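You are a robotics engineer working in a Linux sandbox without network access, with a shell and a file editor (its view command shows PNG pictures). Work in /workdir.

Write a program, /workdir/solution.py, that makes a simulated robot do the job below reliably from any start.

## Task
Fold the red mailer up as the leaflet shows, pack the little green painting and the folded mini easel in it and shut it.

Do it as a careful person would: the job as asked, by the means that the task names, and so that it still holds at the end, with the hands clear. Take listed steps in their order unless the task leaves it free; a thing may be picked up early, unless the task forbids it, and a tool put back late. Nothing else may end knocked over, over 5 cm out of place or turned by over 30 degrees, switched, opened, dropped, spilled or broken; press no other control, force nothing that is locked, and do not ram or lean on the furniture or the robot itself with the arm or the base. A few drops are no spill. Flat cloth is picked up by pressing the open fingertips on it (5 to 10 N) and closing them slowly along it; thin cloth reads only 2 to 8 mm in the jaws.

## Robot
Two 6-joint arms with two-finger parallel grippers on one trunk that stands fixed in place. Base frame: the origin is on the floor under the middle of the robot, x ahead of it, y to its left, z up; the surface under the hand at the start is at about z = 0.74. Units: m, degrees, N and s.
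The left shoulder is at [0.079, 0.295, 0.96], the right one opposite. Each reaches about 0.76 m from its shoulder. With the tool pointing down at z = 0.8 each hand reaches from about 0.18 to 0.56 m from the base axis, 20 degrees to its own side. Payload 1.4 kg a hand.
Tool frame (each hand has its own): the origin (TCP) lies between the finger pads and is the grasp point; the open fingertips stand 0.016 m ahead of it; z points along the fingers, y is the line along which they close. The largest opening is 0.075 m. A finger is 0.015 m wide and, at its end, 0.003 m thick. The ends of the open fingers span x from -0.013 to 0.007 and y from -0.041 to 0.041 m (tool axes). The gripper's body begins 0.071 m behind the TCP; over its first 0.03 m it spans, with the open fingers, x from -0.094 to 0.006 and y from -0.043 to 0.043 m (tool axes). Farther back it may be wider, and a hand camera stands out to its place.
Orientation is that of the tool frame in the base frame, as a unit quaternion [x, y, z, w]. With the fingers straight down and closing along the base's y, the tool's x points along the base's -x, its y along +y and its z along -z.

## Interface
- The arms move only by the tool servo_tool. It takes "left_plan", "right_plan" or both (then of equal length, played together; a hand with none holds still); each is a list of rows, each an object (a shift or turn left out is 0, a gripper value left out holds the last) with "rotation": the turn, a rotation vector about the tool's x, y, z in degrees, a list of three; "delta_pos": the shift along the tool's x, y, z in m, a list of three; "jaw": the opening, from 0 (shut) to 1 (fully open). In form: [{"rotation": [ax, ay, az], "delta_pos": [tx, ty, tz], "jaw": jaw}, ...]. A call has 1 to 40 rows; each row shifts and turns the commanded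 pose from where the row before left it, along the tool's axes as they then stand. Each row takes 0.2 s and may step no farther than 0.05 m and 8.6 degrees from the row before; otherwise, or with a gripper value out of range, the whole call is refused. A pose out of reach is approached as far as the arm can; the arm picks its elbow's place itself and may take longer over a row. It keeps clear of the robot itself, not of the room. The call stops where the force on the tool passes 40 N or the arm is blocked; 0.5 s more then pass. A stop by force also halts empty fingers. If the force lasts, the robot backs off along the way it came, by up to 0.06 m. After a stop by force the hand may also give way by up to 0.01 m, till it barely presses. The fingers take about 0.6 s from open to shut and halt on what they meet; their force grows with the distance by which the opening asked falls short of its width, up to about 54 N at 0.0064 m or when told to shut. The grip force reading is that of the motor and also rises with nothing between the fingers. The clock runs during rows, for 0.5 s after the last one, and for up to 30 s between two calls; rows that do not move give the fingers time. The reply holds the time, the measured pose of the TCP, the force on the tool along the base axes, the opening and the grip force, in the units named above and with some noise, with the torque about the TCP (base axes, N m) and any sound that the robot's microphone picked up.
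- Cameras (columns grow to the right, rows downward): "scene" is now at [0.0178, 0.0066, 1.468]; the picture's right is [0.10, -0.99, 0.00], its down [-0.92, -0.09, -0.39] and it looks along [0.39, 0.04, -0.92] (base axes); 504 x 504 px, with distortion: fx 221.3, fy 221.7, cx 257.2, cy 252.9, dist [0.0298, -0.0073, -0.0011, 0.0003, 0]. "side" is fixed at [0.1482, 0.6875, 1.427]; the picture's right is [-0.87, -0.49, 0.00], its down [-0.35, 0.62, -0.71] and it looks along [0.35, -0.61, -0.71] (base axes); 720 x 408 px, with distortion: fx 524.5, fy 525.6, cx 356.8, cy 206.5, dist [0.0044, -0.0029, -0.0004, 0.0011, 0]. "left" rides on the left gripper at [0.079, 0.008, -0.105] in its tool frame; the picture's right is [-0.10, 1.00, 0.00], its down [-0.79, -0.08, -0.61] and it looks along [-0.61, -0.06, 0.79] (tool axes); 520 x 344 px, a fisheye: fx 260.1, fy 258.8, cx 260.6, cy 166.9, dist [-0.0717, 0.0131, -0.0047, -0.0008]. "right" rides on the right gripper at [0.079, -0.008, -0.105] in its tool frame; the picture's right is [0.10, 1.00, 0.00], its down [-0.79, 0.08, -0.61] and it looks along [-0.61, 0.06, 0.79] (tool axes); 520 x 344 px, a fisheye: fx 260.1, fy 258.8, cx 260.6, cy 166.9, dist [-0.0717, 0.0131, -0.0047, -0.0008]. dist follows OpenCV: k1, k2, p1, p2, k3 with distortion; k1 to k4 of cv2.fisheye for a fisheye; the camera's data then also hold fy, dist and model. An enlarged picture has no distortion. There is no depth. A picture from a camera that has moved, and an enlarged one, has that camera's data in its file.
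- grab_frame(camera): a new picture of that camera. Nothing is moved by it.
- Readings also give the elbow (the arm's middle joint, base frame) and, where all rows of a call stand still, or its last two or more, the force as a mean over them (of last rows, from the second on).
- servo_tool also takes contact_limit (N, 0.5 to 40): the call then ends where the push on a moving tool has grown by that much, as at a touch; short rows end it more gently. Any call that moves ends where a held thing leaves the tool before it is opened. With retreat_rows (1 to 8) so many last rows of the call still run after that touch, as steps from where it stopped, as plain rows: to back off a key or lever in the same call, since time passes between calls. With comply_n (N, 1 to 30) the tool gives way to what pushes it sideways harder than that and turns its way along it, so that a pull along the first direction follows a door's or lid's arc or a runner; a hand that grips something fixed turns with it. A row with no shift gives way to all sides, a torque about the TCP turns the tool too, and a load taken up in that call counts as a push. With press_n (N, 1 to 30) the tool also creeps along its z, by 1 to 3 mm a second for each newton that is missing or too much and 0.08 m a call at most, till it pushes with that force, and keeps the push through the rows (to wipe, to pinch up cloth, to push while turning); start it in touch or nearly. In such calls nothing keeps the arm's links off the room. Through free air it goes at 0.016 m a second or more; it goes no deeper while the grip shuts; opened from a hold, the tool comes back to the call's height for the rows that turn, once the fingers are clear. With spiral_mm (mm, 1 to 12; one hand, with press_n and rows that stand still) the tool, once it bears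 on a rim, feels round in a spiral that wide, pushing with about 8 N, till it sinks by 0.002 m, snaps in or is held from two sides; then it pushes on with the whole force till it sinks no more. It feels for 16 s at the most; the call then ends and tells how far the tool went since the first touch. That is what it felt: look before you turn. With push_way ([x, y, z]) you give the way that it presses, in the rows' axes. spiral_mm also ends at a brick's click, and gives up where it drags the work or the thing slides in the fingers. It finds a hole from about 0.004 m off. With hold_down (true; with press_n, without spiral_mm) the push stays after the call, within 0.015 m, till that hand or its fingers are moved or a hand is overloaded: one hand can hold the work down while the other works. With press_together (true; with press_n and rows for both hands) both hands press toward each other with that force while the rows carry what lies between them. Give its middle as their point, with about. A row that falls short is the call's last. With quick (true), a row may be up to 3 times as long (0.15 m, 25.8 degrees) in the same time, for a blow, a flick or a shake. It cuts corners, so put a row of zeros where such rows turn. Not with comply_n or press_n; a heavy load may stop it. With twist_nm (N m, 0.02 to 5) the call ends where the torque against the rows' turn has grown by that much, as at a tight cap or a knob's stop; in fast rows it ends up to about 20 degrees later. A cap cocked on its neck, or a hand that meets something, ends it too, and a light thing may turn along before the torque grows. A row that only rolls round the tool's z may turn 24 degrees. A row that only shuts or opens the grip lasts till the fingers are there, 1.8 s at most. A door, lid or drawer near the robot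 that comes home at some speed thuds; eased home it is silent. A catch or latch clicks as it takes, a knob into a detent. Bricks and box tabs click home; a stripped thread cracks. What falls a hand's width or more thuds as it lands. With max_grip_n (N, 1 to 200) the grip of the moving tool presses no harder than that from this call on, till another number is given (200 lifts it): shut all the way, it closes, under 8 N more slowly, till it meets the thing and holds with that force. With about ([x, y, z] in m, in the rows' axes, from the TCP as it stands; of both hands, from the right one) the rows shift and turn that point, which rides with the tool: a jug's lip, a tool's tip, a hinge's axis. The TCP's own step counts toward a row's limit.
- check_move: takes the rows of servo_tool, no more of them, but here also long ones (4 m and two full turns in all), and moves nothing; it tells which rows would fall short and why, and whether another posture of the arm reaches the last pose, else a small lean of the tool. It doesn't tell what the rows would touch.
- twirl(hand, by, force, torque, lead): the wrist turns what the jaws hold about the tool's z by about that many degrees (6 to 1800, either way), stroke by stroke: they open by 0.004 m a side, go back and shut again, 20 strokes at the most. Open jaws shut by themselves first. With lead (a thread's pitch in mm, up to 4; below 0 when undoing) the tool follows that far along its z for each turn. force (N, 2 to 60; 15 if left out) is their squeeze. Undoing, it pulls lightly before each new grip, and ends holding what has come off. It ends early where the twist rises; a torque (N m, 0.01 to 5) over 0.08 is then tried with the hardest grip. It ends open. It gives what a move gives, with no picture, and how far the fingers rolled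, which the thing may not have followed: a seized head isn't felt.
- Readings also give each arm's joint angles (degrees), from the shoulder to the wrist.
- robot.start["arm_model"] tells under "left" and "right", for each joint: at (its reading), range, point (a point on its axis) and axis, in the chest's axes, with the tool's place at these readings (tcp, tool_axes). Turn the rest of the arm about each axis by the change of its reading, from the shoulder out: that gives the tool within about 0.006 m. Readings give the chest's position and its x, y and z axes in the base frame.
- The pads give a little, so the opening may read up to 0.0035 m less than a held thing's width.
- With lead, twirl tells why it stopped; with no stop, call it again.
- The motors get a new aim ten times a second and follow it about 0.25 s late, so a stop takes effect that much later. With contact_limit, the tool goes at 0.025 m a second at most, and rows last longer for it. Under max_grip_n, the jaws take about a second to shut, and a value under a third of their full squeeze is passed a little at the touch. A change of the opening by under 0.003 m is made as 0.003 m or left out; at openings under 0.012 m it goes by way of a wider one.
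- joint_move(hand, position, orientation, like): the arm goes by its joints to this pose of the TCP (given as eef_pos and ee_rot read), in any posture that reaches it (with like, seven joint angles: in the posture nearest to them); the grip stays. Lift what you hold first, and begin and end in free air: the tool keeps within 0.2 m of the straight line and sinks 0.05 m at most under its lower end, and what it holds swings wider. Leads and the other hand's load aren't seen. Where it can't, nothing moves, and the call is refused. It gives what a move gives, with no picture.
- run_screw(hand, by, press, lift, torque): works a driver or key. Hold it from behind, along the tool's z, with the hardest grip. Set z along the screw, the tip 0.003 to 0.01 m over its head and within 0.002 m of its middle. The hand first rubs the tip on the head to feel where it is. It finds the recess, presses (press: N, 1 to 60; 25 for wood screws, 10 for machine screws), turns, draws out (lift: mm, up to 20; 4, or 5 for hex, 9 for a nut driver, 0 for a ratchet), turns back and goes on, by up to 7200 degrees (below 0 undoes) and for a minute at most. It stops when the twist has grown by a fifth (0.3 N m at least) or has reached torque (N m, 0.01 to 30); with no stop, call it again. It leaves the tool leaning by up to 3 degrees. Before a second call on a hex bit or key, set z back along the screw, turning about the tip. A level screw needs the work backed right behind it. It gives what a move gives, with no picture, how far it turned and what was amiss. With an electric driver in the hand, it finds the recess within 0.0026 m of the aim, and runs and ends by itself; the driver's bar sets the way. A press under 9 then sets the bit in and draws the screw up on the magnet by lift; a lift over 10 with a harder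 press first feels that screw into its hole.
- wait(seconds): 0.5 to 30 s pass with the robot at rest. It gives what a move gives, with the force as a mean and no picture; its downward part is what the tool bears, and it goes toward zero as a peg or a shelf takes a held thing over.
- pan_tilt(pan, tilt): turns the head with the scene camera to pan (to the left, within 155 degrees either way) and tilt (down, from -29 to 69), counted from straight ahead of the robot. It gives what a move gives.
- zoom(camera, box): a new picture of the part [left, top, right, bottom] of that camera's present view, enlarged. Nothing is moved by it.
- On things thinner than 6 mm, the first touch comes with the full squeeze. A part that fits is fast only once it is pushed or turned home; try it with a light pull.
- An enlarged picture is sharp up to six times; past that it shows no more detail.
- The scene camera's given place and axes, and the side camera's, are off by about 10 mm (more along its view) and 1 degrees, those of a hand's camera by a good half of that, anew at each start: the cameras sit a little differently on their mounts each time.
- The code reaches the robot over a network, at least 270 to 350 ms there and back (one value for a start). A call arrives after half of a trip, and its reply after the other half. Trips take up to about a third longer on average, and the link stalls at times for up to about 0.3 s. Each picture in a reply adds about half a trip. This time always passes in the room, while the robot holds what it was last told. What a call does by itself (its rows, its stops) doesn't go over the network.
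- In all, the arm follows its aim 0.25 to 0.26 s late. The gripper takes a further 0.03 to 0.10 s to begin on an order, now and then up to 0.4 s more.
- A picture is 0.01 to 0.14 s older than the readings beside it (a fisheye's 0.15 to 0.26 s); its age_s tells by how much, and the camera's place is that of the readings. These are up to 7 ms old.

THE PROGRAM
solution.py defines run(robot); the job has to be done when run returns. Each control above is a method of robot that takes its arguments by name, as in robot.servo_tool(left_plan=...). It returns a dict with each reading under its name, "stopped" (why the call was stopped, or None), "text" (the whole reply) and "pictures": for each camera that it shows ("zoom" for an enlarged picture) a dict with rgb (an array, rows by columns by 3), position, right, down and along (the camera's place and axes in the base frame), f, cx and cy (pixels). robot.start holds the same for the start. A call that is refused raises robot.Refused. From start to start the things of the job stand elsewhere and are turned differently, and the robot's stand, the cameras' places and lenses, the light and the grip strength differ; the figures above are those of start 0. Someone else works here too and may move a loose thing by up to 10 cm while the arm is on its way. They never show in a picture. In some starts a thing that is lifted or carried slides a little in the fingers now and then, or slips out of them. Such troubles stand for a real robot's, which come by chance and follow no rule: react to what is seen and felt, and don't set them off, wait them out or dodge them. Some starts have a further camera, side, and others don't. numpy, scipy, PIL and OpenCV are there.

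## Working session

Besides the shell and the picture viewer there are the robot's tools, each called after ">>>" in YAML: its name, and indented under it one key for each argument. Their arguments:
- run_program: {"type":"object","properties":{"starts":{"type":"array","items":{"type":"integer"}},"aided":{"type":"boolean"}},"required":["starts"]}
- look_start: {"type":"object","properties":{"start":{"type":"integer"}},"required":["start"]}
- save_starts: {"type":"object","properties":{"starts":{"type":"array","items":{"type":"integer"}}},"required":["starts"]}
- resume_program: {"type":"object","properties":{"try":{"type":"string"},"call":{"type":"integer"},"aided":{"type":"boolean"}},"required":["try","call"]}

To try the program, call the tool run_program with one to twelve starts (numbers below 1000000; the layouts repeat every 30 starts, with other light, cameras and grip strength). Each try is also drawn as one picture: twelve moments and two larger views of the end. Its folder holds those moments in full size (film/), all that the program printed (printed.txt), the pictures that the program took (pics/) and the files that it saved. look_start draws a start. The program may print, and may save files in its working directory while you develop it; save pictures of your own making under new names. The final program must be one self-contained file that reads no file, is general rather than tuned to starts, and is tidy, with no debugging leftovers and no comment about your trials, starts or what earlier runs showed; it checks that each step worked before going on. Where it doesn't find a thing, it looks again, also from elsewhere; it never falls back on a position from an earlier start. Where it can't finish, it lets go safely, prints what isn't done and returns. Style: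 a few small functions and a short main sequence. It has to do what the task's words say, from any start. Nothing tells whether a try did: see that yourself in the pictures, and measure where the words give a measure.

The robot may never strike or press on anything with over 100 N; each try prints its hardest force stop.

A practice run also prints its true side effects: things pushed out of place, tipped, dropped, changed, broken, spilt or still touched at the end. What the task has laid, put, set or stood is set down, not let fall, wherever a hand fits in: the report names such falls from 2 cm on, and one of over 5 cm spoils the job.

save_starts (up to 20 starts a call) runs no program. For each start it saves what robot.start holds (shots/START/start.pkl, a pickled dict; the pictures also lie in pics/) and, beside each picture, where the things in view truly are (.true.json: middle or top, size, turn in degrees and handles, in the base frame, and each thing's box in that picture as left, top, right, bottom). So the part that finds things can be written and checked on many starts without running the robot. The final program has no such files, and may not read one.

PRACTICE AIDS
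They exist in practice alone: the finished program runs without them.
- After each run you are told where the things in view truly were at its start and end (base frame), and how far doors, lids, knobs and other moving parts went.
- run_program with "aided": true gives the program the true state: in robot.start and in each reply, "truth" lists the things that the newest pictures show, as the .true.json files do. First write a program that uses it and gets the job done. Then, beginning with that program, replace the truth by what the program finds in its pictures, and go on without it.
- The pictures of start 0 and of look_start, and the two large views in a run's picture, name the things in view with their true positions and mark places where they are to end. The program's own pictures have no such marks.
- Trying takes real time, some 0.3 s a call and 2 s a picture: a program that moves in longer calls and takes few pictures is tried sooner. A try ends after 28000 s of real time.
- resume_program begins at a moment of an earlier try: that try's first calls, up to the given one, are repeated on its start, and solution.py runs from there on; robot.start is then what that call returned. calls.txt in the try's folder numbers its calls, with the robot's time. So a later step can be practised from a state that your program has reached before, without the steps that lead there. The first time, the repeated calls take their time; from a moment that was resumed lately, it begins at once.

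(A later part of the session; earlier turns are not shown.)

>>> run_program:
  starts: [121,122,123,124,126,129,130,131,134,139,141,145]
  aided: true

```text
start 121: the program ran to its end; ended at 1173 s after 523 calls; force stops 0; side effects: none; picture: runs/111_start121/film.png
truly, at the start (base frame, m): red mailer middle [0.3, 0.062, 0.741], turned -66.0 degrees; little green painting middle [0.33, -0.217, 0.748], turned 172.0 degrees; red mailer inside top [0.303, 0.064, 0.743], turned -66.0 degrees; folded mini easel middle [0.509, -0.091, 0.749], turned 114.0 degrees; red mailer back wall middle [0.378, 0.098, 0.741], turned to -0.0 degrees (shut 90.0, open 0.0); red mailer left outer wall middle [0.251, 0.17, 0.741], turned to -0.0 degrees (shut 90.0, open 0.0); red mailer left back ear middle [0.331, 0.197, 0.741], turned to 0.0 degrees (shut 90.0, open 0.0); red mailer front wall middle [0.222, 0.027, 0.741], turned to 0.0 degrees (shut 90.0, open 0.0); red mailer left wall top middle [0.237, 0.2, 0.741], turned to 0.0 degrees (shut 90.0, open 0.0); red mailer lid middle [0.455, 0.133, 0.741], turned to -0.0 degrees (shut 90.0, open 0.0); red mailer left front ear middle [0.177, 0.127, 0.741], turned to -0.0 degrees (shut 90.0, open 0.0); red mailer right back ear middle [0.422, -0.003, 0.741], turned to 0.0 degrees (shut 90.0, open 0.0); red mailer right outer wall middle [0.349, -0.045, 0.741], turned to -0.0 degrees (shut 90.0, open 0.0); red mailer left lid wing middle [0.415, 0.223, 0.741], turned to 0.0 degrees (shut 90.0, open 0.0); red mailer left inner wall middle [0.224, 0.229, 0.741], turned to 0.0 degrees (shut 90.0, open 0.0); red mailer right front ear middle [0.268, -0.073, 0.741], turned to -0.0 degrees (shut 90.0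, open 0.0)
truly, at the end (base frame, m): red mailer middle [0.386, 0.008, 0.741], turned -91.0 degrees; little green painting middle [0.386, -0.029, 0.751], turned 90.0 degrees; red mailer inside top [0.39, 0.008, 0.743], turned -91.0 degrees; folded mini easel middle [0.386, 0.036, 0.752], turned 91.0 degrees; catch beaker middle [0.285, 0.365, 0.775], turned -90.0 degrees; thumb nut middle [0.381, 0.365, 0.757], turned -90.0 degrees; drain hopper middle [0.285, 0.59, 0.765], turned -90.0 degrees; thumb nut middle [0.433, 0.365, 0.757], turned -90.0 degrees; spacer tube middle [0.479, 0.365, 0.787], turned -90.0 degrees; peg board middle [0.455, 0.365, 0.753], turned -90.0 degrees; spacer tube middle [0.529, 0.365, 0.787], turned -90.0 degrees; red mailer left wall top middle [0.388, 0.093, 0.801], turned to 86.0 degrees (shut 90.0, open 0.0); red mailer left front ear middle [0.356, 0.093, 0.77], turned to 89.5 degrees (shut 90.0, open 0.0); red mailer left outer wall middle [0.388, 0.096, 0.771], turned to 89.5 degrees (shut 90.0, open 0.0); red mailer right wall top middle [0.385, -0.077, 0.8], turned to 91.2 degrees (shut 90.0, open 0.0); red mailer left inner wall middle [0.388, 0.089, 0.772], turned to 93.2 degrees (shut 90.0, open 0.0)
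truly, parts that move: red mailer back wall turns from 90 (shut) to 0 (open) degrees: -0 at the start, -0 to 92.4 on the way, 90.9 at the end; red mailer left outer wall turns from 90 (shut) to 0 (open) degrees: -0 at the start, -0 to 90.5 on the way, 89.5 at the end; red mailer left back ear turns from 90 (shut) to 0 (open) degrees: 0 at the start, -0.1 to 172 on the way, 89.5 at the end; red mailer front wall turns from 90 (shut) to 0 (open) degrees: 0 at the start, 0 to 157 on the way, 89.4 at the end; red mailer left wall top turns from 90 (shut) to 0 (open) degrees: 0 at the start, 0 to 98.2 on the way, 86 at the end; red mailer lid turns from 90 (shut) to 0 (open) degrees: -0 at the start, -1.7 to 91.5 on the way, 91.5 at the end; red mailer left front ear turns from 90 (shut) to 0 (open) degrees: -0 at the start, -65.7 to 172 on the way, 89.5 at the end; red mailer right back ear turns from 90 (shut) to 0 (open) degrees: 0 at the start, 0 to 172 on the way, 89.5 at the end

start 122: the program ran to its end; ended at 1210 s after 548 calls; force stops 0; side effects: none; picture: runs/111_start122/film.png
truly, at the start (base frame, m): red mailer middle [0.495, 0.261, 0.741], turned -75.0 degrees; little green painting middle [0.464, -0.078, 0.748], turned -67.0 degrees; red mailer inside top [0.499, 0.262, 0.743], turned -75.0 degrees; folded mini easel middle [0.581, -0.082, 0.749], turned -31.0 degrees; red mailer front wall middle [0.413, 0.238, 0.741], turned to 0.0 degrees (shut 90.0, open 0.0); red mailer left front ear middle [0.385, 0.345, 0.741], turned to -0.0 degrees (shut 90.0, open 0.0); red mailer right front ear middle [0.443, 0.133, 0.741], turned to -0.0 degrees (shut 90.0, open 0.0); red mailer left outer wall middle [0.464, 0.375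, 0.741], turned to -0.0 degrees (shut 90.0, open 0.0); red mailer left wall top middle [0.455, 0.407, 0.741], turned to 0.0 degrees (shut 90.0, open 0.0); red mailer right outer wall middle [0.527, 0.147, 0.741], turned to -0.0 degrees (shut 90.0, open 0.0); red mailer left inner wall middle [0.447, 0.438, 0.741], turned to 0.0 degrees (shut 90.0, open 0.0); red mailer right wall top middle [0.535, 0.116, 0.741], turned to 0.0 degrees (shut 90.0, open 0.0); red mailer back wall middle [0.578, 0.284, 0.741], turned to -0.0 degrees (shut 90.0, open 0.0); red mailer right inner wall middle [0.544, 0.084, 0.741], turned to 0.0 degrees (shut 90.0, open 0.0); red mailer left back ear middle [0.548, 0.389, 0.741], turned to 0.0 degrees (shut 90.0, open 0.0); poured clock face middle [0.715, -0.535, 0.788], turned -90.0 degrees
truly, at the end (base frame, m): red mailer middle [0.41, 0.01, 0.741], turned -87.0 degrees; little green painting middle [0.416, -0.028, 0.751], turned -79.0 degrees; red mailer inside top [0.414, 0.01, 0.743], turned -87.0 degrees; folded mini easel middle [0.416, 0.037, 0.752], turned -85.0 degrees; catch beaker middle [0.435, 0.515, 0.775], turned -90.0 degrees; thumb nut middle [0.531, 0.515, 0.757], turned -90.0 degrees; thumb nut middle [0.583, 0.515, 0.757], turned -90.0 degrees; red mailer left wall top middle [0.405, 0.095, 0.8], turned to 92.8 degrees (shut 90.0, open 0.0); red mailer left front ear middle [0.374, 0.093, 0.77], turned to 89.5 degrees (shut 90.0, open 0.0); drain hopper middle [0.435, 0.74, 0.765], turned -90.0 degrees; red mailer left outer wall middle [0.405, 0.098, 0.771], turned to 89.5 degrees (shut 90.0, open 0.0); red mailer right wall top middle [0.414, -0.075, 0.8], turned to 91.6 degrees (shut 90.0, open 0.0); red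 mailer right front ear middle [0.382, -0.077, 0.77], turned to 89.5 degrees (shut 90.0, open 0.0); red mailer left lid wing middle [0.403, 0.081, 0.789], turned to 103.2 degrees (shut 90.0, open 0.0); red mailer left inner wall middle [0.406, 0.091, 0.771], turned to 86.5 degrees (shut 90.0, open 0.0); red mailer right outer wall middle [0.414, -0.079, 0.771], turned to 89.5 degrees (shut 90.0, open 0.0)
truly, parts that move: red mailer front wall turns from 90 (shut) to 0 (open) degrees: 0 at the start, 0 to 154.1 on the way, 89.5 at the end; red mailer left front ear turns from 90 (shut) to 0 (open) degrees: -0 at the start, -56.2 to 172 on the way, 89.5 at the end; red mailer right front ear turns from 90 (shut) to 0 (open) degrees: -0 at the start, -56.2 to 172 on the way, 89.5 at the end; red mailer left outer wall turns from 90 (shut) to 0 (open) degrees: -0 at the start, -0 to 90.5 on the way, 89.5 at the end; red mailer left wall top turns from 90 (shut) to 0 (open) degrees: 0 at the start, -0.1 to 98 on the way, 92.8 at the end; red mailer right outer wall turns from 90 (shut) to 0 (open) degrees: -0 at the start, -0 to 90.5 on the way, 89.5 at the end; red mailer left inner wall turns from 90 (shut) to 0 (open) degrees: 0 at the start, -0.1 to 108.7 on the way, 86.5 at the end; red mailer right wall top turns from 90 (shut) to 0 (open) degrees: 0 at the start, -0.1 to 99.3 on the way, 91.6 at the end
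Trying again: the lid does not stay shut.
Trying again: the lid does not open again.
Not done: shutting the lid, because the lid does not open again.

start 123: the program ran to its end; ended at 884 s after 370 calls; force stops 1, the hardest at 40 N; side effects: none; picture: runs/111_start123/film.png
truly, at the start (base frame, m): red mailer middle [0.398, 0.115, 0.741], turned -72.0 degrees; little green painting middle [0.334, -0.217, 0.748], turned 57.0 degrees; red mailer inside top [0.402, 0.116, 0.743], turned -72.0 degrees; folded mini easel middle [0.616, -0.11, 0.749], turned -168.0 degrees; red mailer front wall middle [0.316, 0.088, 0.741], turned to 0.0 degrees (shut 90.0, open 0.0); red mailer left front ear middle [0.283, 0.193, 0.741], turned to -0.0 degrees (shut 90.0, open 0.0); red mailer left outer wall middle [0.361, 0.227, 0.741], turned to -0.0 degrees (shut 90.0, open 0.0); red mailer left wall top middle [0.351, 0.258, 0.741], turned to 0.0 degrees (shut 90.0, open 0.0); red mailer right front ear middle [0.351, -0.016, 0.741], turned to -0.0 degrees (shut 90.0, open 0.0); red mailer left inner wall middle [0.341, 0.289, 0.741], turned to 0.0 degrees (shut 90.0, open 0.0); red mailer back wall middle [0.48, 0.142, 0.741], turned to -0.0 degrees (shut 90.0, open 0.0); red mailer right outer wall middle [0.434, 0.003, 0.741], turned to -0.0 degrees (shut 90.0, open 0.0); red mailer left back ear middle [0.444, 0.246, 0.741], turned to 0.0 degrees (shut 90.0, open 0.0); red mailer right wall top middle [0.444, -0.029, 0.741], turned to 0.0 degrees (shut 90.0, open 0.0); catch beaker middle [0.335, 0.365, 0.775], turned -90.0 degrees; red mailer right back ear middle [0.512, 0.037, 0.741], turned to 0.0 degrees (shut 90.0, open 0.0)
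truly, at the end (base frame, m): red mailer middle [0.407, -0.046, 0.742], turned -88.0 degrees; little green painting middle [0.401, -0.481, 0.748], turned 62.0 degrees; red mailer inside top [0.411, -0.046, 0.743], turned -88.0 degrees; folded mini easel middle [0.406, -0.392, 0.749], turned 92.0 degrees; catch beaker middle [0.335, 0.365, 0.775], turned -90.0 degrees; drain hopper middle [0.335, 0.59, 0.765], turned -90.0 degrees; thumb nut middle [0.431, 0.365, 0.757], turned -90.0 degrees; thumb nut middle [0.483, 0.365, 0.757], turned -90.0 degrees; spacer tube middle [0.529, 0.365, 0.787], turned -90.0 degrees; peg board middle [0.505, 0.365, 0.753], turned -90.0 degrees; red mailer right inner wall middle [0.413, -0.228, 0.749], turned to 13.2 degrees (shut 90.0, open 0.0); red mailer right wall top middle [0.412, -0.197, 0.742], turned to 2.1 degrees (shut 90.0, open 0.0); spacer tube middle [0.579, 0.365, 0.787], turned -90.0 degrees; red mailer right front ear middle [0.378, -0.129, 0.77], turned to 96.8 degrees (shut 90.0, open 0.0); red mailer right outer wall middle [0.411, -0.164, 0.742], turned to 0.0 degrees (shut 90.0, open 0.0); red mailer left inner wall middle [0.402, 0.136, 0.749], turned to 11.1 degrees (shut 90.0, open 0.0)
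truly, parts that move: red mailer front wall turns from 90 (shut) to 0 (open) degrees: 0 at the start, 0 to 159.9 on the way, 89.6 at the end; red mailer left front ear turns from 90 (shut) to 0 (open) degrees: -0 at the start, -74.9 to 172 on the way, 91.3 at the end; red mailer left outer wall turns from 90 (shut) to 0 (open) degrees: -0 at the start, -0 to 0.2 on the way, 0 at the end; red mailer left wall top turns from 90 (shut) to 0 (open) degrees: 0 at the start, -0.1 to 16.5 on the way, 2.9 at the end; red mailer right front ear turns from 90 (shut) to 0 (open) degrees: -0 at the start, -74.9 to 172 on the way, 96.8 at the end; red mailer left inner wall turns from 90 (shut) to 0 (open) degrees: 0 at the start, 0 to 29.5 on the way, 11.1 at the end; red mailer back wall turns from 90 (shut) to 0 (open) degrees: -0 at the start, -0 to 32 on the way, 31.1 at the end; red mailer right outer wall turns from 90 (shut) to 0 (open) degrees: -0 at the start, -0 to 0.1 on the way, 0 at the end
Trying again: the mailer's back panel is not folded.
Trying again: the mailer's back panel is not folded.
Not done: folding the mailer, packing the painting and the easel, shutting the lid, because the mailer's back panel is not folded.

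start 124: the program ran to its end; ended at 955 s after 428 calls; force stops 0; side effects: none; picture: runs/111_start124/film.png
truly, at the start (base frame, m): red mailer middle [0.392, 0.179, 0.741], turned -72.0 degrees; little green painting middle [0.411, -0.176, 0.748], turned -127.0 degrees; red mailer inside top [0.396, 0.18, 0.743], turned -72.0 degrees; folded mini easel middle [0.686, -0.047, 0.749], turned -78.0 degrees; red mailer front wall middle [0.31, 0.152, 0.741], turned to 0.0 degrees (shut 90.0, open 0.0); red mailer left front ear middle [0.278, 0.257, 0.741], turned to -0.0 degrees (shut 90.0, open 0.0); red mailer left outer wall middle [0.356, 0.291, 0.741], turned to -0.0 degrees (shut 90.0, open 0.0); red mailer left wall top middle [0.345, 0.322, 0.741], turned to 0.0 degrees (shut 90.0, open 0.0); red mailer right front ear middle [0.345, 0.048, 0.741], turned to -0.0 degrees (shut 90.0, open 0.0); red mailer left inner wall middle [0.335, 0.353, 0.741], turned to 0.0 degrees (shut 90.0, open 0.0); red mailer right outer wall middle [0.428, 0.066, 0.741], turned to -0.0 degrees (shut 90.0, open 0.0); red mailer back wall middle [0.474, 0.205, 0.741], turned to -0.0 degrees (shut 90.0, open 0.0); red mailer left back ear middle [0.439, 0.309, 0.741], turned to 0.0 degrees (shut 90.0, open 0.0); red mailer right wall top middle [0.439, 0.035, 0.741], turned to 0.0 degrees (shut 90.0, open 0.0); poured clock face middle [0.665, -0.585, 0.788], turned -90.0 degrees; red mailer right back ear middle [0.506, 0.1, 0.741], turned to 0.0 degrees (shut 90.0, open 0.0)
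truly, at the end (base frame, m): red mailer middle [0.384, 0.041, 0.78], turned -103.0 degrees; little green painting middle [0.406, -0.483, 0.748], turned -118.0 degrees; red mailer inside top [0.388, 0.041, 0.779], turned -103.0 degrees; folded mini easel middle [0.46, -0.398, 0.749], turned -103.0 degrees; catch beaker middle [0.385, 0.465, 0.775], turned -90.0 degrees; thumb nut middle [0.481, 0.465, 0.757], turned -90.0 degrees; red mailer left inner wall middle [0.433, 0.217, 0.788], turned to 10.5 degrees (shut 90.0, open 0.0); red mailer left wall top middle [0.42, 0.188, 0.782], turned to 5.0 degrees (shut 90.0, open 0.0); thumb nut middle [0.533, 0.465, 0.757], turned -90.0 degrees; red mailer left front ear middle [0.401, 0.129, 0.826], turned to 80.8 degrees (shut 90.0, open 0.0); drain hopper middle [0.385, 0.69, 0.765], turned -90.0 degrees; red mailer left outer wall middle [0.412, 0.156, 0.781], turned to 0.7 degrees (shut 90.0, open 0.0); spacer tube middle [0.579, 0.465, 0.787], turned -90.0 degrees; peg board middle [0.555, 0.465, 0.753], turned -90.0 degrees; red mailer right wall top middle [0.384, -0.093, 0.813], turned to 33.7 degrees (shut 90.0, open 0.0); spacer tube middle [0.629, 0.465, 0.787], turned -90.0 degrees
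truly, parts that move: red mailer front wall turns from 90 (shut) to 0 (open) degrees: 0 at the start, 0 to 159.5 on the way, 90.8 at the end; red mailer left front ear turns from 90 (shut) to 0 (open) degrees: -0 at the start, -73.6 to 172 on the way, 80.8 at the end; red mailer left outer wall turns from 90 (shut) to 0 (open) degrees: -0 at the start, -0 to 2.3 on the way, 0.7 at the end; red mailer left wall top turns from 90 (shut) to 0 (open) degrees: 0 at the start, -0.1 to 18.5 on the way, 5 at the end; red mailer right front ear turns from 90 (shut) to 0 (open) degrees: -0 at the start, -73.6 to 172 on the way, 89.4 at the end; red mailer left inner wall turns from 90 (shut) to 0 (open) degrees: 0 at the start, 0 to 28.6 on the way, 10.5 at the end; red mailer right outer wall turns from 90 (shut) to 0 (open) degrees: -0 at the start, -0 to 90.5 on the way, 44.7 at the end; red mailer back wall turns from 90 (shut) to 0 (open) degrees: -0 at the start, -0.1 to 91.6 on the way, 46.5 at the end
Trying again: the tabs of the right side wall do not click home.
Trying again: the mailer's back panel is not folded.
Not done: folding the mailer, packing the painting and the easel, shutting the lid, because the mailer cannot be made out.

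start 126: the program ran to its end; ended at 177 s after 87 calls; force stops 3, the hardest at 49 N; side effects: none; picture: runs/111_start126/film.png
truly, at the start (base frame, m): red mailer middle [0.366, 0.111, 0.741], turned -90.0 degrees; little green painting middle [0.324, -0.174, 0.748], turned 96.0 degrees; red mailer inside top [0.37, 0.111, 0.743], turned -90.0 degrees; folded mini easel middle [0.523, -0.134, 0.749], turned -38.0 degrees; red mailer front wall middle [0.28, 0.112, 0.741], turned to 0.0 degrees (shut 90.0, open 0.0); red mailer left front ear middle [0.282, 0.222, 0.741], turned to -0.0 degrees (shut 90.0, open 0.0); red mailer right inner wall middle [0.365, -0.072, 0.741], turned to 0.0 degrees (shut 90.0, open 0.0); red mailer left outer wall middle [0.367, 0.229, 0.741], turned to -0.0 degrees (shut 90.0, open 0.0); red mailer right front ear middle [0.281, 0.002, 0.741], turned to -0.0 degrees (shut 90.0, open 0.0); red mailer right wall top middle [0.365, -0.039, 0.741], turned to 0.0 degrees (shut 90.0, open 0.0); red mailer back wall middle [0.452, 0.111, 0.741], turned to -0.0 degrees (shut 90.0, open 0.0); red mailer left wall top middle [0.367, 0.262, 0.741], turned to 0.0 degrees (shut 90.0, open 0.0); red mailer right outer wall middle [0.365, -0.007, 0.741], turned to -0.0 degrees (shut 90.0, open 0.0); red mailer left back ear middle [0.451, 0.221, 0.741], turned to 0.0 degrees (shut 90.0, open 0.0); red mailer left inner wall middle [0.367, 0.295, 0.741], turned to 0.0 degrees (shut 90.0, open 0.0); red mailer right back ear middle [0.45, 0.001, 0.741], turned to 0.0 degrees (shut 90.0, open 0.0)
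truly, at the end (base frame, m): red mailer middle [0.366, 0.111, 0.741], turned -90.0 degrees; little green painting middle [0.326, -0.175, 0.748], turned 96.0 degrees; red mailer inside top [0.37, 0.111, 0.743], turned -90.0 degrees; folded mini easel middle [0.523, -0.134, 0.749], turned -38.0 degrees; catch beaker middle [0.335, 0.415, 0.775], turned -90.0 degrees; thumb nut middle [0.431, 0.415, 0.757], turned -90.0 degrees; red mailer left inner wall middle [0.367, 0.295, 0.741], turned to 0.0 degrees (shut 90.0, open 0.0); red mailer left wall top middle [0.367, 0.262, 0.741], turned to 0.0 degrees (shut 90.0, open 0.0); red mailer left front ear middle [0.282, 0.222, 0.741], turned to -0.0 degrees (shut 90.0, open 0.0); drain hopper middle [0.335, 0.64, 0.765], turned -90.0 degrees; thumb nut middle [0.483, 0.415, 0.757], turned -90.0 degrees; red mailer left outer wall middle [0.367, 0.229, 0.741], turned to -0.0 degrees (shut 90.0, open 0.0); spacer tube middle [0.529, 0.415, 0.787], turned -90.0 degrees; peg board middle [0.505, 0.415, 0.753], turned -90.0 degrees; red mailer left back ear middle [0.451, 0.221, 0.741], turned to 0.0 degrees (shut 90.0, open 0.0); spacer tube middle [0.579, 0.415, 0.787], turned -90.0 degrees
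truly, parts that move: red mailer front wall turns from 90 (shut) to 0 (open) degrees: 0 at the start, 0 to 0 on the way, 0 at the end; red mailer left front ear turns from 90 (shut) to 0 (open) degrees: -0 at the start, -0 to -0 on the way, -0 at the end; red mailer right inner wall turns from 90 (shut) to 0 (open) degrees: 0 at the start, 0 to 0 on the way, 0 at the end; red mailer left outer wall turns from 90 (shut) to 0 (open) degrees: -0 at the start, -0 to -0 on the way, -0 at the end; red mailer right front ear turns from 90 (shut) to 0 (open) degrees: -0 at the start, -0 to -0 on the way, -0 at the end; red mailer right wall top turns from 90 (shut) to 0 (open) degrees: 0 at the start, 0 to 0 on the way, 0 at the end; red mailer back wall turns from 90 (shut) to 0 (open) degrees: -0 at the start, -0 to -0 on the way, -0 at the end; red mailer left wall top turns from 90 (shut) to 0 (open) degrees: 0 at the start, 0 to 0 on the way, 0 at the end
Trying again: stopped in row 3 (right hand): the force on the tool passed its limit at 46 N (the readings are from after the stop); the commanded pose is now the measured one.
Trying again: stopped in row 3 (right hand): the force on the tool passed its limit at 46 N (the readings are from after the stop); the commanded pose is now the measured one.
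Not done: folding the mailer, packing the painting and the easel, shutting the lid, because stopped in row 3 (right hand): the force on the tool passed its limit at 49 N (the readings are from after the stop); the commanded pose is now the measured one.

start 129: the program ran to its end; ended at 1129 s after 503 calls; force stops 1, the hardest at 40 N; side effects: none; picture: runs/111_start129/film.png
truly, at the start (base frame, m): red mailer middle [0.374, 0.127, 0.741], turned -101.0 degrees; little green painting middle [0.402, -0.157, 0.748], turned 43.0 degrees; red mailer inside top [0.377, 0.127, 0.743], turned -101.0 degrees; folded mini easel middle [0.514, -0.09, 0.749], turned 87.0 degrees; red mailer left front ear middle [0.312, 0.252, 0.741], turned to -0.0 degrees (shut 90.0, open 0.0); red mailer left outer wall middle [0.397, 0.243, 0.741], turned to -0.0 degrees (shut 90.0, open 0.0); red mailer front wall middle [0.29, 0.144, 0.741], turned to 0.0 degrees (shut 90.0, open 0.0); red mailer left wall top middle [0.403, 0.275, 0.741], turned to 0.0 degrees (shut 90.0, open 0.0); red mailer left inner wall middle [0.41, 0.307, 0.741], turned to 0.0 degrees (shut 90.0, open 0.0); red mailer left back ear middle [0.478, 0.218, 0.741], turned to 0.0 degrees (shut 90.0, open 0.0); red mailer back wall middle [0.458, 0.11, 0.741], turned to -0.0 degrees (shut 90.0, open 0.0); red mailer right front ear middle [0.269, 0.036, 0.741], turned to -0.0 degrees (shut 90.0, open 0.0); red mailer right outer wall middle [0.35, 0.012, 0.741], turned to -0.0 degrees (shut 90.0, open 0.0); red mailer left lid wing middle [0.561, 0.19, 0.741], turned to 0.0 degrees (shut 90.0, open 0.0); red mailer right back ear middle [0.435, 0.003, 0.741], turned to 0.0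 degrees (shut 90.0, open 0.0); red mailer right wall top middle [0.344, -0.021, 0.741], turned to 0.0 degrees (shut 90.0, open 0.0)
truly, at the end (base frame, m): red mailer middle [0.378, 0.002, 0.741], turned -88.0 degrees; little green painting middle [0.378, -0.036, 0.751], turned 94.0 degrees; red mailer inside top [0.382, 0.002, 0.743], turned -88.0 degrees; folded mini easel middle [0.376, 0.031, 0.752], turned 94.0 degrees; catch beaker middle [0.335, 0.465, 0.775], turned -90.0 degrees; thumb nut middle [0.431, 0.465, 0.757], turned -90.0 degrees; thumb nut middle [0.483, 0.465, 0.757], turned -90.0 degrees; spacer tube middle [0.529, 0.465, 0.787], turned -90.0 degrees; drain hopper middle [0.335, 0.69, 0.765], turned -90.0 degrees; peg board middle [0.505, 0.465, 0.753], turned -90.0 degrees; spacer tube middle [0.579, 0.465, 0.787], turned -90.0 degrees; red mailer left wall top middle [0.374, 0.087, 0.801], turned to 85.0 degrees (shut 90.0, open 0.0); red mailer left front ear middle [0.342, 0.086, 0.77], turned to 89.5 degrees (shut 90.0, open 0.0); red mailer right wall top middle [0.382, -0.083, 0.8], turned to 91.2 degrees (shut 90.0, open 0.0); red mailer left outer wall middle [0.374, 0.091, 0.771], turned to 89.5 degrees (shut 90.0, open 0.0); red mailer right front ear middle [0.35, -0.084, 0.77], turned to 89.5 degrees (shut 90.0, open 0.0)
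truly, parts that move: red mailer left front ear turns from 90 (shut) to 0 (open) degrees: -0 at the start, -63.9 to 172 on the way, 89.5 at the end; red mailer left outer wall turns from 90 (shut) to 0 (open) degrees: -0 at the start, -0 to 90.4 on the way, 89.5 at the end; red mailer front wall turns from 90 (shut) to 0 (open) degrees: 0 at the start, 0 to 156.4 on the way, 89.3 at the end; red mailer left wall top turns from 90 (shut) to 0 (open) degrees: 0 at the start, -0.2 to 98.1 on the way, 85 at the end; red mailer left inner wall turns from 90 (shut) to 0 (open) degrees: 0 at the start, -0.1 to 106.3 on the way, 94.3 at the end; red mailer left back ear turns from 90 (shut) to 0 (open) degrees: 0 at the start, 0 to 172 on the way, 89.5 at the end; red mailer back wall turns from 90 (shut) to 0 (open) degrees: -0 at the start, -0 to 92.4 on the way, 90.9 at the end; red mailer right front ear turns from 90 (shut) to 0 (open) degrees: -0 at the start, -63.9 to 172 on the way, 89.5 at the end

start 130: the program ran to its end; ended at 1160 s after 515 calls; force stops 0; side effects: none; picture: runs/111_start130/film.png
truly, at the start (base frame, m): red mailer middle [0.473, 0.159, 0.741], turned -94.0 degrees; little green painting middle [0.45, -0.148, 0.748], turned 38.0 degrees; red mailer inside top [0.477, 0.159, 0.743], turned -94.0 degrees; folded mini easel middle [0.647, -0.089, 0.749], turned -153.0 degrees; red mailer front wall middle [0.387, 0.166, 0.741], turned to -0.0 degrees (shut 90.0, open 0.0); red mailer right front ear middle [0.38, 0.057, 0.741], turned to -0.0 degrees (shut 90.0, open 0.0); red mailer left front ear middle [0.397, 0.276, 0.741], turned to -0.0 degrees (shut 90.0, open 0.0); red mailer right outer wall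 middle [0.463, 0.042, 0.741], turned to -0.0 degrees (shut 90.0, open 0.0); red mailer left outer wall middle [0.482, 0.277, 0.741], turned to -0.0 degrees (shut 90.0, open 0.0); red mailer right wall top middle [0.461, 0.009, 0.741], turned to 0.0 degrees (shut 90.0, open 0.0); red mailer left wall top middle [0.484, 0.31, 0.741], turned to 0.0 degrees (shut 90.0, open 0.0); red mailer right inner wall middle [0.458, -0.023, 0.741], turned to 0.0 degrees (shut 90.0, open 0.0); red mailer left inner wall middle [0.487, 0.342, 0.741], turned to 0.0 degrees (shut 90.0, open 0.0); red mailer back wall middle [0.559, 0.153, 0.741], turned to -0.0 degrees (shut 90.0, open 0.0); red mailer right back ear middle [0.548, 0.043, 0.741], turned to 0.0 degrees (shut 90.0, open 0.0); red mailer left back ear middle [0.566, 0.262, 0.741], turned to 0.0 degrees (shut 90.0, open 0.0)
truly, at the end (base frame, m): red mailer middle [0.418, 0.006, 0.741], turned -90.0 degrees; little green painting middle [0.423, -0.028, 0.751], turned 96.0 degrees; red mailer inside top [0.422, 0.006, 0.743], turned -90.0 degrees; folded mini easel middle [0.424, 0.032, 0.752], turned -91.0 degrees; catch beaker middle [0.485, 0.465, 0.775], turned -90.0 degrees; thumb nut middle [0.581, 0.465, 0.757], turned -90.0 degrees; red mailer left wall top middle [0.417, 0.091, 0.801], turned to 85.8 degrees (shut 90.0, open 0.0); drain hopper middle [0.485, 0.69, 0.765], turned -90.0 degrees; red mailer left front ear middle [0.386, 0.091, 0.77], turned to 89.6 degrees (shut 90.0, open 0.0); red mailer right wall top middle [0.419, -0.079, 0.801], turned to 84.5 degrees (shut 90.0, open 0.0); red mailer right front ear middle [0.387, -0.079, 0.77], turned to 89.5 degrees (shut 90.0, open 0.0); red mailer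 left outer wall middle [0.417, 0.095, 0.771], turned to 89.5 degrees (shut 90.0, open 0.0); red mailer left inner wall middle [0.418, 0.088, 0.772], turned to 93.5 degrees (shut 90.0, open 0.0); red mailer right outer wall middle [0.419, -0.082, 0.771], turned to 89.6 degrees (shut 90.0, open 0.0); red mailer left lid wing middle [0.418, 0.078, 0.777], turned to 103.1 degrees (shut 90.0, open 0.0); red mailer right inner wall middle [0.419, -0.075, 0.772], turned to 94.8 degrees (shut 90.0, open 0.0)
truly, parts that move: red mailer front wall turns from 90 (shut) to 0 (open) degrees: -0 at the start, -0.1 to 157.5 on the way, 89.3 at the end; red mailer right front ear turns from 90 (shut) to 0 (open) degrees: -0 at the start, -67.2 to 172 on the way, 89.5 at the end; red mailer left front ear turns from 90 (shut) to 0 (open) degrees: -0 at the start, -67.2 to 172 on the way, 89.6 at the end; red mailer right outer wall turns from 90 (shut) to 0 (open) degrees: -0 at the start, -0.1 to 90.5 on the way, 89.6 at the end; red mailer left outer wall turns from 90 (shut) to 0 (open) degrees: -0 at the start, -0 to 90.5 on the way, 89.5 at the end; red mailer right wall top turns from 90 (shut) to 0 (open) degrees: 0 at the start, 0 to 98.8 on the way, 84.5 at the end; red mailer left wall top turns from 90 (shut) to 0 (open) degrees: 0 at the start, -0.1 to 98.1 on the way, 85.8 at the end; red mailer right inner wall turns from 90 (shut) to 0 (open) degrees: 0 at the start, 0 to 111.1 on the way, 94.8 at the end

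start 131: the program ran to its end; ended at 881 s after 373 calls; force stops 0; side effects: none; picture: runs/111_start131/film.png
truly, at the start (base frame, m): red mailer middle [0.429, 0.031, 0.741], turned -59.0 degrees; little green painting middle [0.661, -0.153, 0.748], turned -136.0 degrees; red mailer inside top [0.432, 0.033, 0.743], turned -59.0 degrees; folded mini easel middle [0.363, -0.212, 0.749], turned -133.0 degrees; red mailer left front ear middle [0.299, 0.081, 0.741], turned to -0.0 degrees (shut 90.0, open 0.0); red mailer left outer wall middle [0.367, 0.132, 0.741], turned to -0.0 degrees (shut 90.0, open 0.0); red mailer left wall top middle [0.35, 0.16, 0.741], turned to 0.0 degrees (shut 90.0, open 0.0); red mailer left inner wall middle [0.334, 0.187, 0.741], turned to 0.0 degrees (shut 90.0, open 0.0); red mailer right front ear middle [0.413, -0.107, 0.741], turned to -0.0 degrees (shut 90.0, open 0.0); red mailer front wall middle [0.355, -0.014, 0.741], turned to 0.0 degrees (shut 90.0, open 0.0); red mailer left back ear middle [0.444, 0.168, 0.741], turned to 0.0 degrees (shut 90.0, open 0.0); red mailer back wall middle [0.502, 0.075, 0.741], turned to -0.0 degrees (shut 90.0, open 0.0); red mailer right outer wall middle [0.49, -0.07, 0.741], turned to -0.0 degrees (shut 90.0, open 0.0); red mailer right wall top middle [0.507, -0.098, 0.741], turned to 0.0 degrees (shut 90.0, open 0.0); red mailer right inner wall middle [0.523, -0.126, 0.741], turned to 0.0 degrees (shut 90.0, open 0.0); red mailer left lid wing middle [0.524, 0.204, 0.741], turned to 0.0 degrees (shut 90.0, open 0.0)
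truly, at the end (base frame, m): red mailer middle [0.413, -0.045, 0.742], turned -86.0 degrees; little green painting middle [0.411, -0.479, 0.748], turned -116.0 degrees; red mailer inside top [0.417, -0.044, 0.743], turned -86.0 degrees; folded mini easel middle [0.408, -0.396, 0.749], turned -104.0 degrees; catch beaker middle [0.385, 0.365, 0.775], turned -90.0 degrees; drain hopper middle [0.385, 0.59, 0.765], turned -90.0 degrees; thumb nut middle [0.481, 0.365, 0.757], turned -90.0 degrees; red mailer right inner wall middle [0.424, -0.226, 0.75], turned to 12.5 degrees (shut 90.0, open 0.0); thumb nut middle [0.533, 0.365, 0.757], turned -90.0 degrees; red mailer right wall top middle [0.422, -0.195, 0.742], turned to 3.1 degrees (shut 90.0, open 0.0); spacer tube middle [0.579, 0.365, 0.787], turned -90.0 degrees; peg board middle [0.555, 0.365, 0.753], turned -90.0 degrees; red mailer right front ear middle [0.386, -0.128, 0.77], turned to 96.7 degrees (shut 90.0, open 0.0); red mailer right outer wall middle [0.42, -0.162, 0.742], turned to -0.0 degrees (shut 90.0, open 0.0); red mailer left inner wall middle [0.402, 0.137, 0.749], turned to 12.8 degrees (shut 90.0, open 0.0); spacer tube middle [0.629, 0.365, 0.787], turned -90.0 degrees
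truly, parts that move: red mailer left front ear turns from 90 (shut) to 0 (open) degrees: -0 at the start, -65.1 to 172 on the way, 95.1 at the end; red mailer left outer wall turns from 90 (shut) to 0 (open) degrees: -0 at the start, -0 to 0.1 on the way, 0.1 at the end; red mailer left wall top turns from 90 (shut) to 0 (open) degrees: 0 at the start, -0.2 to 15.5 on the way, 2 at the end; red mailer left inner wall turns from 90 (shut) to 0 (open) degrees: 0 at the start, 0 to 33 on the way, 12.8 at the end; red mailer right front ear turns from 90 (shut) to 0 (open) degrees: -0 at the start, -65.1 to 172 on the way, 96.7 at the end; red mailer front wall turns from 90 (shut) to 0 (open) degrees: 0 at the start, 0 to 156.8 on the way, 88.7 at the end; red mailer left back ear turns from 90 (shut) to 0 (open) degrees: 0 at the start, 0 to 172 on the way, 90.9 at the end; red mailer back wall turns from 90 (shut) to 0 (open) degrees: -0 at the start, -0 to 31.6 on the way, 30.2 at the end
Trying again: the mailer's back panel is not folded.
Trying again: the mailer's back panel is not folded.
Not done: folding the mailer, packing the painting and the easel, shutting the lid, because the mailer's back panel is not folded.

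start 134: the program ran to its end; ended at 1132 s after 513 calls; force stops 2, the hardest at 40 N; side effects: none; picture: runs/111_start134/film.png
truly, at the start (base frame, m): red mailer middle [0.397, 0.016, 0.741], turned -98.0 degrees; little green painting middle [0.405, -0.271, 0.748], turned 179.0 degrees; red mailer inside top [0.401, 0.016, 0.743], turned -98.0 degrees; folded mini easel middle [0.51, -0.235, 0.749], turned -61.0 degrees; red mailer right inner wall middle [0.37, -0.165, 0.741], turned to 0.0 degrees (shut 90.0, open 0.0); red mailer right wall top middle [0.375, -0.133, 0.741], turned to 0.0 degrees (shut 90.0, open 0.0); red mailer front wall middle [0.312, 0.029, 0.741], turned to 0.0 degrees (shut 90.0, open 0.0); red mailer right outer wall middle [0.38, -0.1, 0.741], turned to -0.0 degrees (shut 90.0, open 0.0); red mailer left front ear middle [0.329, 0.137, 0.741], turned to -0.0 degrees (shut 90.0, open 0.0); red mailer right front ear middle [0.297, -0.08, 0.741], turned to -0.0 degrees (shut 90.0, open 0.0); red mailer right back ear middle [0.465, -0.104, 0.741], turned to 0.0 degrees (shut 90.0, open 0.0); red mailer left outer wall middle [0.414, 0.133, 0.741], turned to -0.0 degrees (shut 90.0, open 0.0); red mailer left wall top middle [0.419, 0.166, 0.741], turned to 0.0 degrees (shut 90.0, open 0.0); red mailer right lid wing middle [0.552, -0.106, 0.741], turned to 0.0 degrees (shut 90.0, open 0.0); red mailer back wall middle [0.482, 0.004, 0.741], turned to -0.0 degrees (shut 90.0, open 0.0); red mailer left inner wall middle [0.423, 0.198, 0.741], turned to 0.0 degrees (shut 90.0, open 0.0)
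truly, at the end (base frame, m): red mailer middle [0.402, 0.003, 0.741], turned -89.0 degrees; little green painting middle [0.404, -0.03, 0.751], turned 93.0 degrees; red mailer inside top [0.406, 0.003, 0.743], turned -89.0 degrees; folded mini easel middle [0.411, 0.033, 0.752], turned -88.0 degrees; catch beaker middle [0.335, 0.315, 0.775], turned -90.0 degrees; drain hopper middle [0.335, 0.54, 0.765], turned -90.0 degrees; thumb nut middle [0.431, 0.314, 0.757], turned -90.0 degrees; thumb nut middle [0.483, 0.314, 0.757], turned -90.0 degrees; spacer tube middle [0.529, 0.314, 0.787], turned -80.0 degrees; peg board middle [0.505, 0.315, 0.753], turned -90.0 degrees; spacer tube middle [0.579, 0.315, 0.787], turned -90.0 degrees; red mailer left wall top middle [0.4, 0.089, 0.801], turned to 81.8 degrees (shut 90.0, open 0.0); used green cup middle [0.335, 0.775, 0.78], turned -90.0 degrees; red mailer right wall top middle [0.404, -0.082, 0.8], turned to 91.4 degrees (shut 90.0, open 0.0); red mailer left front ear middle [0.368, 0.088, 0.77], turned to 89.5 degrees (shut 90.0, open 0.0); red mailer right front ear middle [0.372, -0.082, 0.77], turned to 89.5 degrees (shut 90.0, open 0.0)
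truly, parts that move: red mailer right inner wall turns from 90 (shut) to 0 (open) degrees: 0 at the start, 0 to 110.8 on the way, 87.9 at the end; red mailer right wall top turns from 90 (shut) to 0 (open) degrees: 0 at the start, 0 to 98.9 on the way, 91.4 at the end; red mailer front wall turns from 90 (shut) to 0 (open) degrees: 0 at the start, 0 to 157.1 on the way, 89.3 at the end; red mailer right outer wall turns from 90 (shut) to 0 (open) degrees: -0 at the start, -0 to 90.5 on the way, 89.5 at the end; red mailer left front ear turns from 90 (shut) to 0 (open) degrees: -0 at the start, -65.9 to 172 on the way, 89.5 at the end; red mailer right front ear turns from 90 (shut) to 0 (open) degrees: -0 at the start, -65.9 to 172 on the way, 89.5 at the end; red mailer right back ear turns from 90 (shut) to 0 (open) degrees: 0 at the start, 0 to 172 on the way, 89.5 at the end; red mailer left outer wall turns from 90 (shut) to 0 (open) degrees: -0 at the start, -0 to 90.5 on the way, 89.6 at the end
Trying again: stopped in row 3 (right hand): the force on the tool passed its limit at 40 N (the readings are from after the stop); the commanded pose is now the measured one.

start 139: the program ran to its end; ended at 1201 s after 521 calls; force stops 0; side effects: none; picture: runs/111_start139/film.png
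truly, at the start (base frame, m): red mailer middle [0.424, 0.086, 0.741], turned -69.0 degrees; little green painting middle [0.396, -0.156, 0.748], turned 66.0 degrees; red mailer inside top [0.428, 0.088, 0.743], turned -69.0 degrees; folded mini easel middle [0.658, -0.112, 0.749], turned -142.0 degrees; red mailer left outer wall middle [0.383, 0.197, 0.741], turned to -0.0 degrees (shut 90.0, open 0.0); red mailer left front ear middle [0.306, 0.159, 0.741], turned to -0.0 degrees (shut 90.0, open 0.0); red mailer left wall top middle [0.371, 0.227, 0.741], turned to 0.0 degrees (shut 90.0, open 0.0); red mailer left inner wall middle [0.36, 0.258, 0.741], turned to 0.0 degrees (shut 90.0, open 0.0); red mailer left back ear middle [0.465, 0.219, 0.741], turned to 0.0 degrees (shut 90.0, open 0.0); red mailer front wall middle [0.344, 0.056, 0.741], turned to 0.0 degrees (shut 90.0, open 0.0); red mailer back wall middle [0.505, 0.116, 0.741], turned to -0.0 degrees (shut 90.0, open 0.0); red mailer left lid wing middle [0.55, 0.239, 0.741], turned to 0.0 degrees (shut 90.0, open 0.0); catch beaker middle [0.385, 0.415, 0.775], turned -90.0 degrees; red mailer right front ear middle [0.383, -0.046, 0.741], turned to -0.0 degrees (shut 90.0, open 0.0); red mailer right outer wall middle [0.466, -0.024, 0.741], turned to -0.0 degrees (shut 90.0, open 0.0); red mailer lid middle [0.584, 0.146, 0.741], turned to -0.0 degrees (shut 90.0, open 0.0)
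truly, at the end (base frame, m): red mailer middle [0.403, 0.006, 0.741], turned -89.0 degrees; little green painting middle [0.405, -0.028, 0.751], turned 93.0 degrees; red mailer inside top [0.407, 0.006, 0.743], turned -89.0 degrees; folded mini easel middle [0.412, 0.033, 0.752], turned -88.0 degrees; catch beaker middle [0.385, 0.415, 0.775], turned -90.0 degrees; thumb nut middle [0.481, 0.415, 0.757], turned -90.0 degrees; drain hopper middle [0.385, 0.64, 0.765], turned -90.0 degrees; thumb nut middle [0.533, 0.415, 0.757], turned -90.0 degrees; spacer tube middle [0.579, 0.415, 0.787], turned -90.0 degrees; peg board middle [0.555, 0.415, 0.753], turned -90.0 degrees; red mailer left wall top middle [0.402, 0.091, 0.801], turned to 81.5 degrees (shut 90.0, open 0.0); red mailer left front ear middle [0.37, 0.091, 0.77], turned to 89.5 degrees (shut 90.0, open 0.0); red mailer left outer wall middle [0.402, 0.095, 0.771], turned to 89.6 degrees (shut 90.0, open 0.0); red mailer right wall top middle [0.404, -0.079, 0.8], turned to 90.9 degrees (shut 90.0, open 0.0); spacer tube middle [0.629, 0.415, 0.787], turned -90.0 degrees; red mailer right front ear middle [0.372, -0.079, 0.77], turned to 89.5 degrees (shut 90.0, open 0.0)
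truly, parts that move: red mailer left outer wall turns from 90 (shut) to 0 (open) degrees: -0 at the start, -0 to 90.5 on the way, 89.6 at the end; red mailer left front ear turns from 90 (shut) to 0 (open) degrees: -0 at the start, -73.4 to 172 on the way, 89.5 at the end; red mailer left wall top turns from 90 (shut) to 0 (open) degrees: 0 at the start, -0.1 to 98.7 on the way, 81.5 at the end; red mailer left inner wall turns from 90 (shut) to 0 (open) degrees: 0 at the start, 0 to 106.9 on the way, 97.8 at the end; red mailer left back ear turns from 90 (shut) to 0 (open) degrees: 0 at the start, 0 to 172 on the way, 89.5 at the end; red mailer front wall turns from 90 (shut) to 0 (open) degrees: 0 at the start, 0 to 159.4 on the way, 89.3 at the end; red mailer back wall turns from 90 (shut) to 0 (open) degrees: -0 at the start, -0 to 92.4 on the way, 90.9 at the end; red mailer left lid wing turns from 90 (shut) to 0 (open) degrees: 0 at the start, -1.5 to 172 on the way, 103.2 at the end
Trying again: the painting is not in the hand.

start 141: the program ran to its end; ended at 1002 s after 447 calls; force stops 1, the hardest at 40 N; side effects: none; picture: runs/111_start141/film.png
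truly, at the start (base frame, m): red mailer middle [0.445, 0.24, 0.741], turned -67.0 degrees; little green painting middle [0.68, -0.009, 0.748], turned -74.0 degrees; red mailer inside top [0.449, 0.242, 0.743], turned -67.0 degrees; folded mini easel middle [0.381, -0.058, 0.749], turned 41.0 degrees; red mailer front wall middle [0.366, 0.206, 0.741], turned to 0.0 degrees (shut 90.0, open 0.0); red mailer left front ear middle [0.324, 0.307, 0.741], turned to -0.0 degrees (shut 90.0, open 0.0); red mailer left outer wall middle [0.398, 0.348, 0.741], turned to -0.0 degrees (shut 90.0, open 0.0); red mailer left wall top middle [0.385, 0.378, 0.741], turned to 0.0 degrees (shut 90.0, open 0.0); red mailer right front ear middle [0.411, 0.106, 0.741], turned to -0.0 degrees (shut 90.0, open 0.0); red mailer left inner wall middle [0.372, 0.408, 0.741], turned to 0.0 degrees (shut 90.0, open 0.0); red mailer right outer wall middle [0.492, 0.132, 0.741], turned to -0.0 degrees (shut 90.0, open 0.0); red mailer back wall middle [0.524, 0.274, 0.741], turned to -0.0 degrees (shut 90.0, open 0.0); red mailer left back ear middle [0.479, 0.374, 0.741], turned to 0.0 degrees (shut 90.0, open 0.0); red mailer right wall top middle [0.505, 0.102, 0.741], turned to 0.0 degrees (shut 90.0, open 0.0); poured clock face middle [0.665, -0.535, 0.788], turned -90.0 degrees; round rest middle [0.665, -0.535, 0.762], turned -90.0 degrees
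truly, at the end (base frame, m): red mailer middle [0.384, 0.056, 0.781], turned -97.0 degrees; little green painting middle [0.471, -0.485, 0.748], turned -118.0 degrees; red mailer inside top [0.388, 0.055, 0.779], turned -97.0 degrees; folded mini easel middle [0.462, -0.372, 0.749], turned 78.0 degrees; catch beaker middle [0.385, 0.515, 0.775], turned -90.0 degrees; red mailer left inner wall middle [0.411, 0.236, 0.787], turned to 11.0 degrees (shut 90.0, open 0.0); thumb nut middle [0.481, 0.515, 0.757], turned -90.0 degrees; red mailer left wall top middle [0.403, 0.205, 0.782], turned to 1.8 degrees (shut 90.0, open 0.0); red mailer left front ear middle [0.391, 0.144, 0.827], turned to 81.3 degrees (shut 90.0, open 0.0); red mailer left outer wall middle [0.398, 0.173, 0.781], turned to 0.8 degrees (shut 90.0, open 0.0); thumb nut middle [0.533, 0.515, 0.757], turned -90.0 degrees; spacer tube middle [0.579, 0.515, 0.787], turned -90.0 degrees; peg board middle [0.555, 0.515, 0.753], turned -90.0 degrees; drain hopper middle [0.385, 0.74, 0.765], turned -90.0 degrees; red mailer right wall top middle [0.398, -0.079, 0.812], turned to 29.2 degrees (shut 90.0, open 0.0); red mailer front wall middle [0.361, 0.058, 0.843], turned to 84.9 degrees (shut 90.0, open 0.0)
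truly, parts that move: red mailer front wall turns from 90 (shut) to 0 (open) degrees: 0 at the start, 0 to 156.7 on the way, 84.9 at the end; red mailer left front ear turns from 90 (shut) to 0 (open) degrees: -0 at the start, -64.6 to 172 on the way, 81.3 at the end; red mailer left outer wall turns from 90 (shut) to 0 (open) degrees: -0 at the start, -0 to 2.2 on the way, 0.8 at the end; red mailer left wall top turns from 90 (shut) to 0 (open) degrees: 0 at the start, -0.1 to 15.9 on the way, 1.8 at the end; red mailer right front ear turns from 90 (shut) to 0 (open) degrees: -0 at the start, -64.6 to 172 on the way, 89.4 at the end; red mailer left inner wall turns from 90 (shut) to 0 (open) degrees: 0 at the start, -0.1 to 30.7 on the way, 11 at the end; red mailer right outer wall turns from 90 (shut) to 0 (open) degrees: -0 at the start, -0 to 90.5 on the way, 43.9 at the end; red mailer back wall turns from 90 (shut) to 0 (open) degrees: -0 at the start, -0 to 92.4 on the way, 47.5 at the end
Trying again: the tabs of the right side wall do not click home.
Trying again: the mailer's back panel is not folded.
Not done: folding the mailer, packing the painting and the easel, shutting the lid, because the mailer cannot be made out.

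start 145: the program ran to its end; ended at 1193 s after 534 calls; force stops 1, the hardest at 40 N; side effects: none; picture: runs/111_start145/film.png
truly, at the start (base frame, m): red mailer middle [0.417, 0.146, 0.741], turned -119.0 degrees; little green painting middle [0.474, -0.16, 0.748], turned -94.0 degrees; red mailer inside top [0.421, 0.144, 0.743], turned -119.0 degrees; folded mini easel middle [0.636, -0.119, 0.749], turned -175.0 degrees; red mailer front wall middle [0.342, 0.187, 0.741], turned to 0.0 degrees (shut 90.0, open 0.0); red mailer right front ear middle [0.29, 0.091, 0.741], turned to -0.0 degrees (shut 90.0, open 0.0); red mailer right outer wall middle [0.36, 0.042, 0.741], turned to -0.0 degrees (shut 90.0, open 0.0); red mailer left front ear middle [0.397, 0.283, 0.741], turned to -0.0 degrees (shut 90.0, open 0.0); red mailer left outer wall middle [0.475, 0.249, 0.741], turned to -0.0 degrees (shut 90.0, open 0.0); red mailer back wall middle [0.493, 0.104, 0.741], turned to -0.0 degrees (shut 90.0, open 0.0); red mailer right wall top middle [0.344, 0.014, 0.741], turned to 0.0 degrees (shut 90.0, open 0.0); red mailer right back ear middle [0.438, 0.009, 0.741], turned to 0.0 degrees (shut 90.0, open 0.0); red mailer left wall top middle [0.491, 0.278, 0.741], turned to 0.0 degrees (shut 90.0, open 0.0); red mailer right inner wall middle [0.329, -0.015, 0.741], turned to 0.0 degrees (shut 90.0, open 0.0); red mailer left back ear middle [0.545, 0.201, 0.741], turned to 0.0 degrees (shut 90.0, open 0.0); red mailer left inner wall middle [0.506, 0.306, 0.741], turned to 0.0 degrees (shut 90.0, open 0.0)
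truly, at the end (base frame, m): red mailer middle [0.396, 0.008, 0.741], turned -90.0 degrees; little green painting middle [0.395, -0.03, 0.751], turned -88.0 degrees; red mailer inside top [0.4, 0.008, 0.743], turned -90.0 degrees; folded mini easel middle [0.393, 0.036, 0.752], turned 92.0 degrees; catch beaker middle [0.335, 0.415, 0.775], turned -90.0 degrees; thumb nut middle [0.431, 0.415, 0.757], turned -90.0 degrees; drain hopper middle [0.335, 0.64, 0.765], turned -90.0 degrees; thumb nut middle [0.483, 0.415, 0.757], turned -90.0 degrees; spacer tube middle [0.529, 0.415, 0.787], turned -90.0 degrees; peg board middle [0.505, 0.415, 0.753], turned -90.0 degrees; spacer tube middle [0.579, 0.415, 0.787], turned -90.0 degrees; red mailer left wall top middle [0.396, 0.093, 0.801], turned to 85.8 degrees (shut 90.0, open 0.0); red mailer left front ear middle [0.364, 0.093, 0.77], turned to 89.5 degrees (shut 90.0, open 0.0); red mailer left outer wall middle [0.396, 0.097, 0.771], turned to 89.5 degrees (shut 90.0, open 0.0); red mailer left inner wall middle [0.396, 0.09, 0.772], turned to 93.5 degrees (shut 90.0, open 0.0); red mailer right wall top middle [0.396, -0.077, 0.801], turned to 89.6 degrees (shut 90.0, open 0.0)
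truly, parts that move: red mailer front wall turns from 90 (shut) to 0 (open) degrees: 0 at the start, 0 to 156.6 on the way, 89.3 at the end; red mailer right front ear turns from 90 (shut) to 0 (open) degrees: -0 at the start, -64.4 to 172 on the way, 89.5 at the end; red mailer right outer wall turns from 90 (shut) to 0 (open) degrees: -0 at the start, -0.1 to 90.4 on the way, 89.5 at the end; red mailer left front ear turns from 90 (shut) to 0 (open) degrees: -0 at the start, -64.4 to 172 on the way, 89.5 at the end; red mailer left outer wall turns from 90 (shut) to 0 (open) degrees: -0 at the start, -0 to 90.5 on the way, 89.5 at the end; red mailer back wall turns from 90 (shut) to 0 (open) degrees: -0 at the start, -0.1 to 92.4 on the way, 90.9 at the end; red mailer right wall top turns from 90 (shut) to 0 (open) degrees: 0 at the start, -0.1 to 99 on the way, 89.6 at the end; red mailer right back ear turns from 90 (shut) to 0 (open) degrees: 0 at the start, -0.3 to 172 on the way, 89.5 at the end
Trying again: the painting is not in the hand.
```

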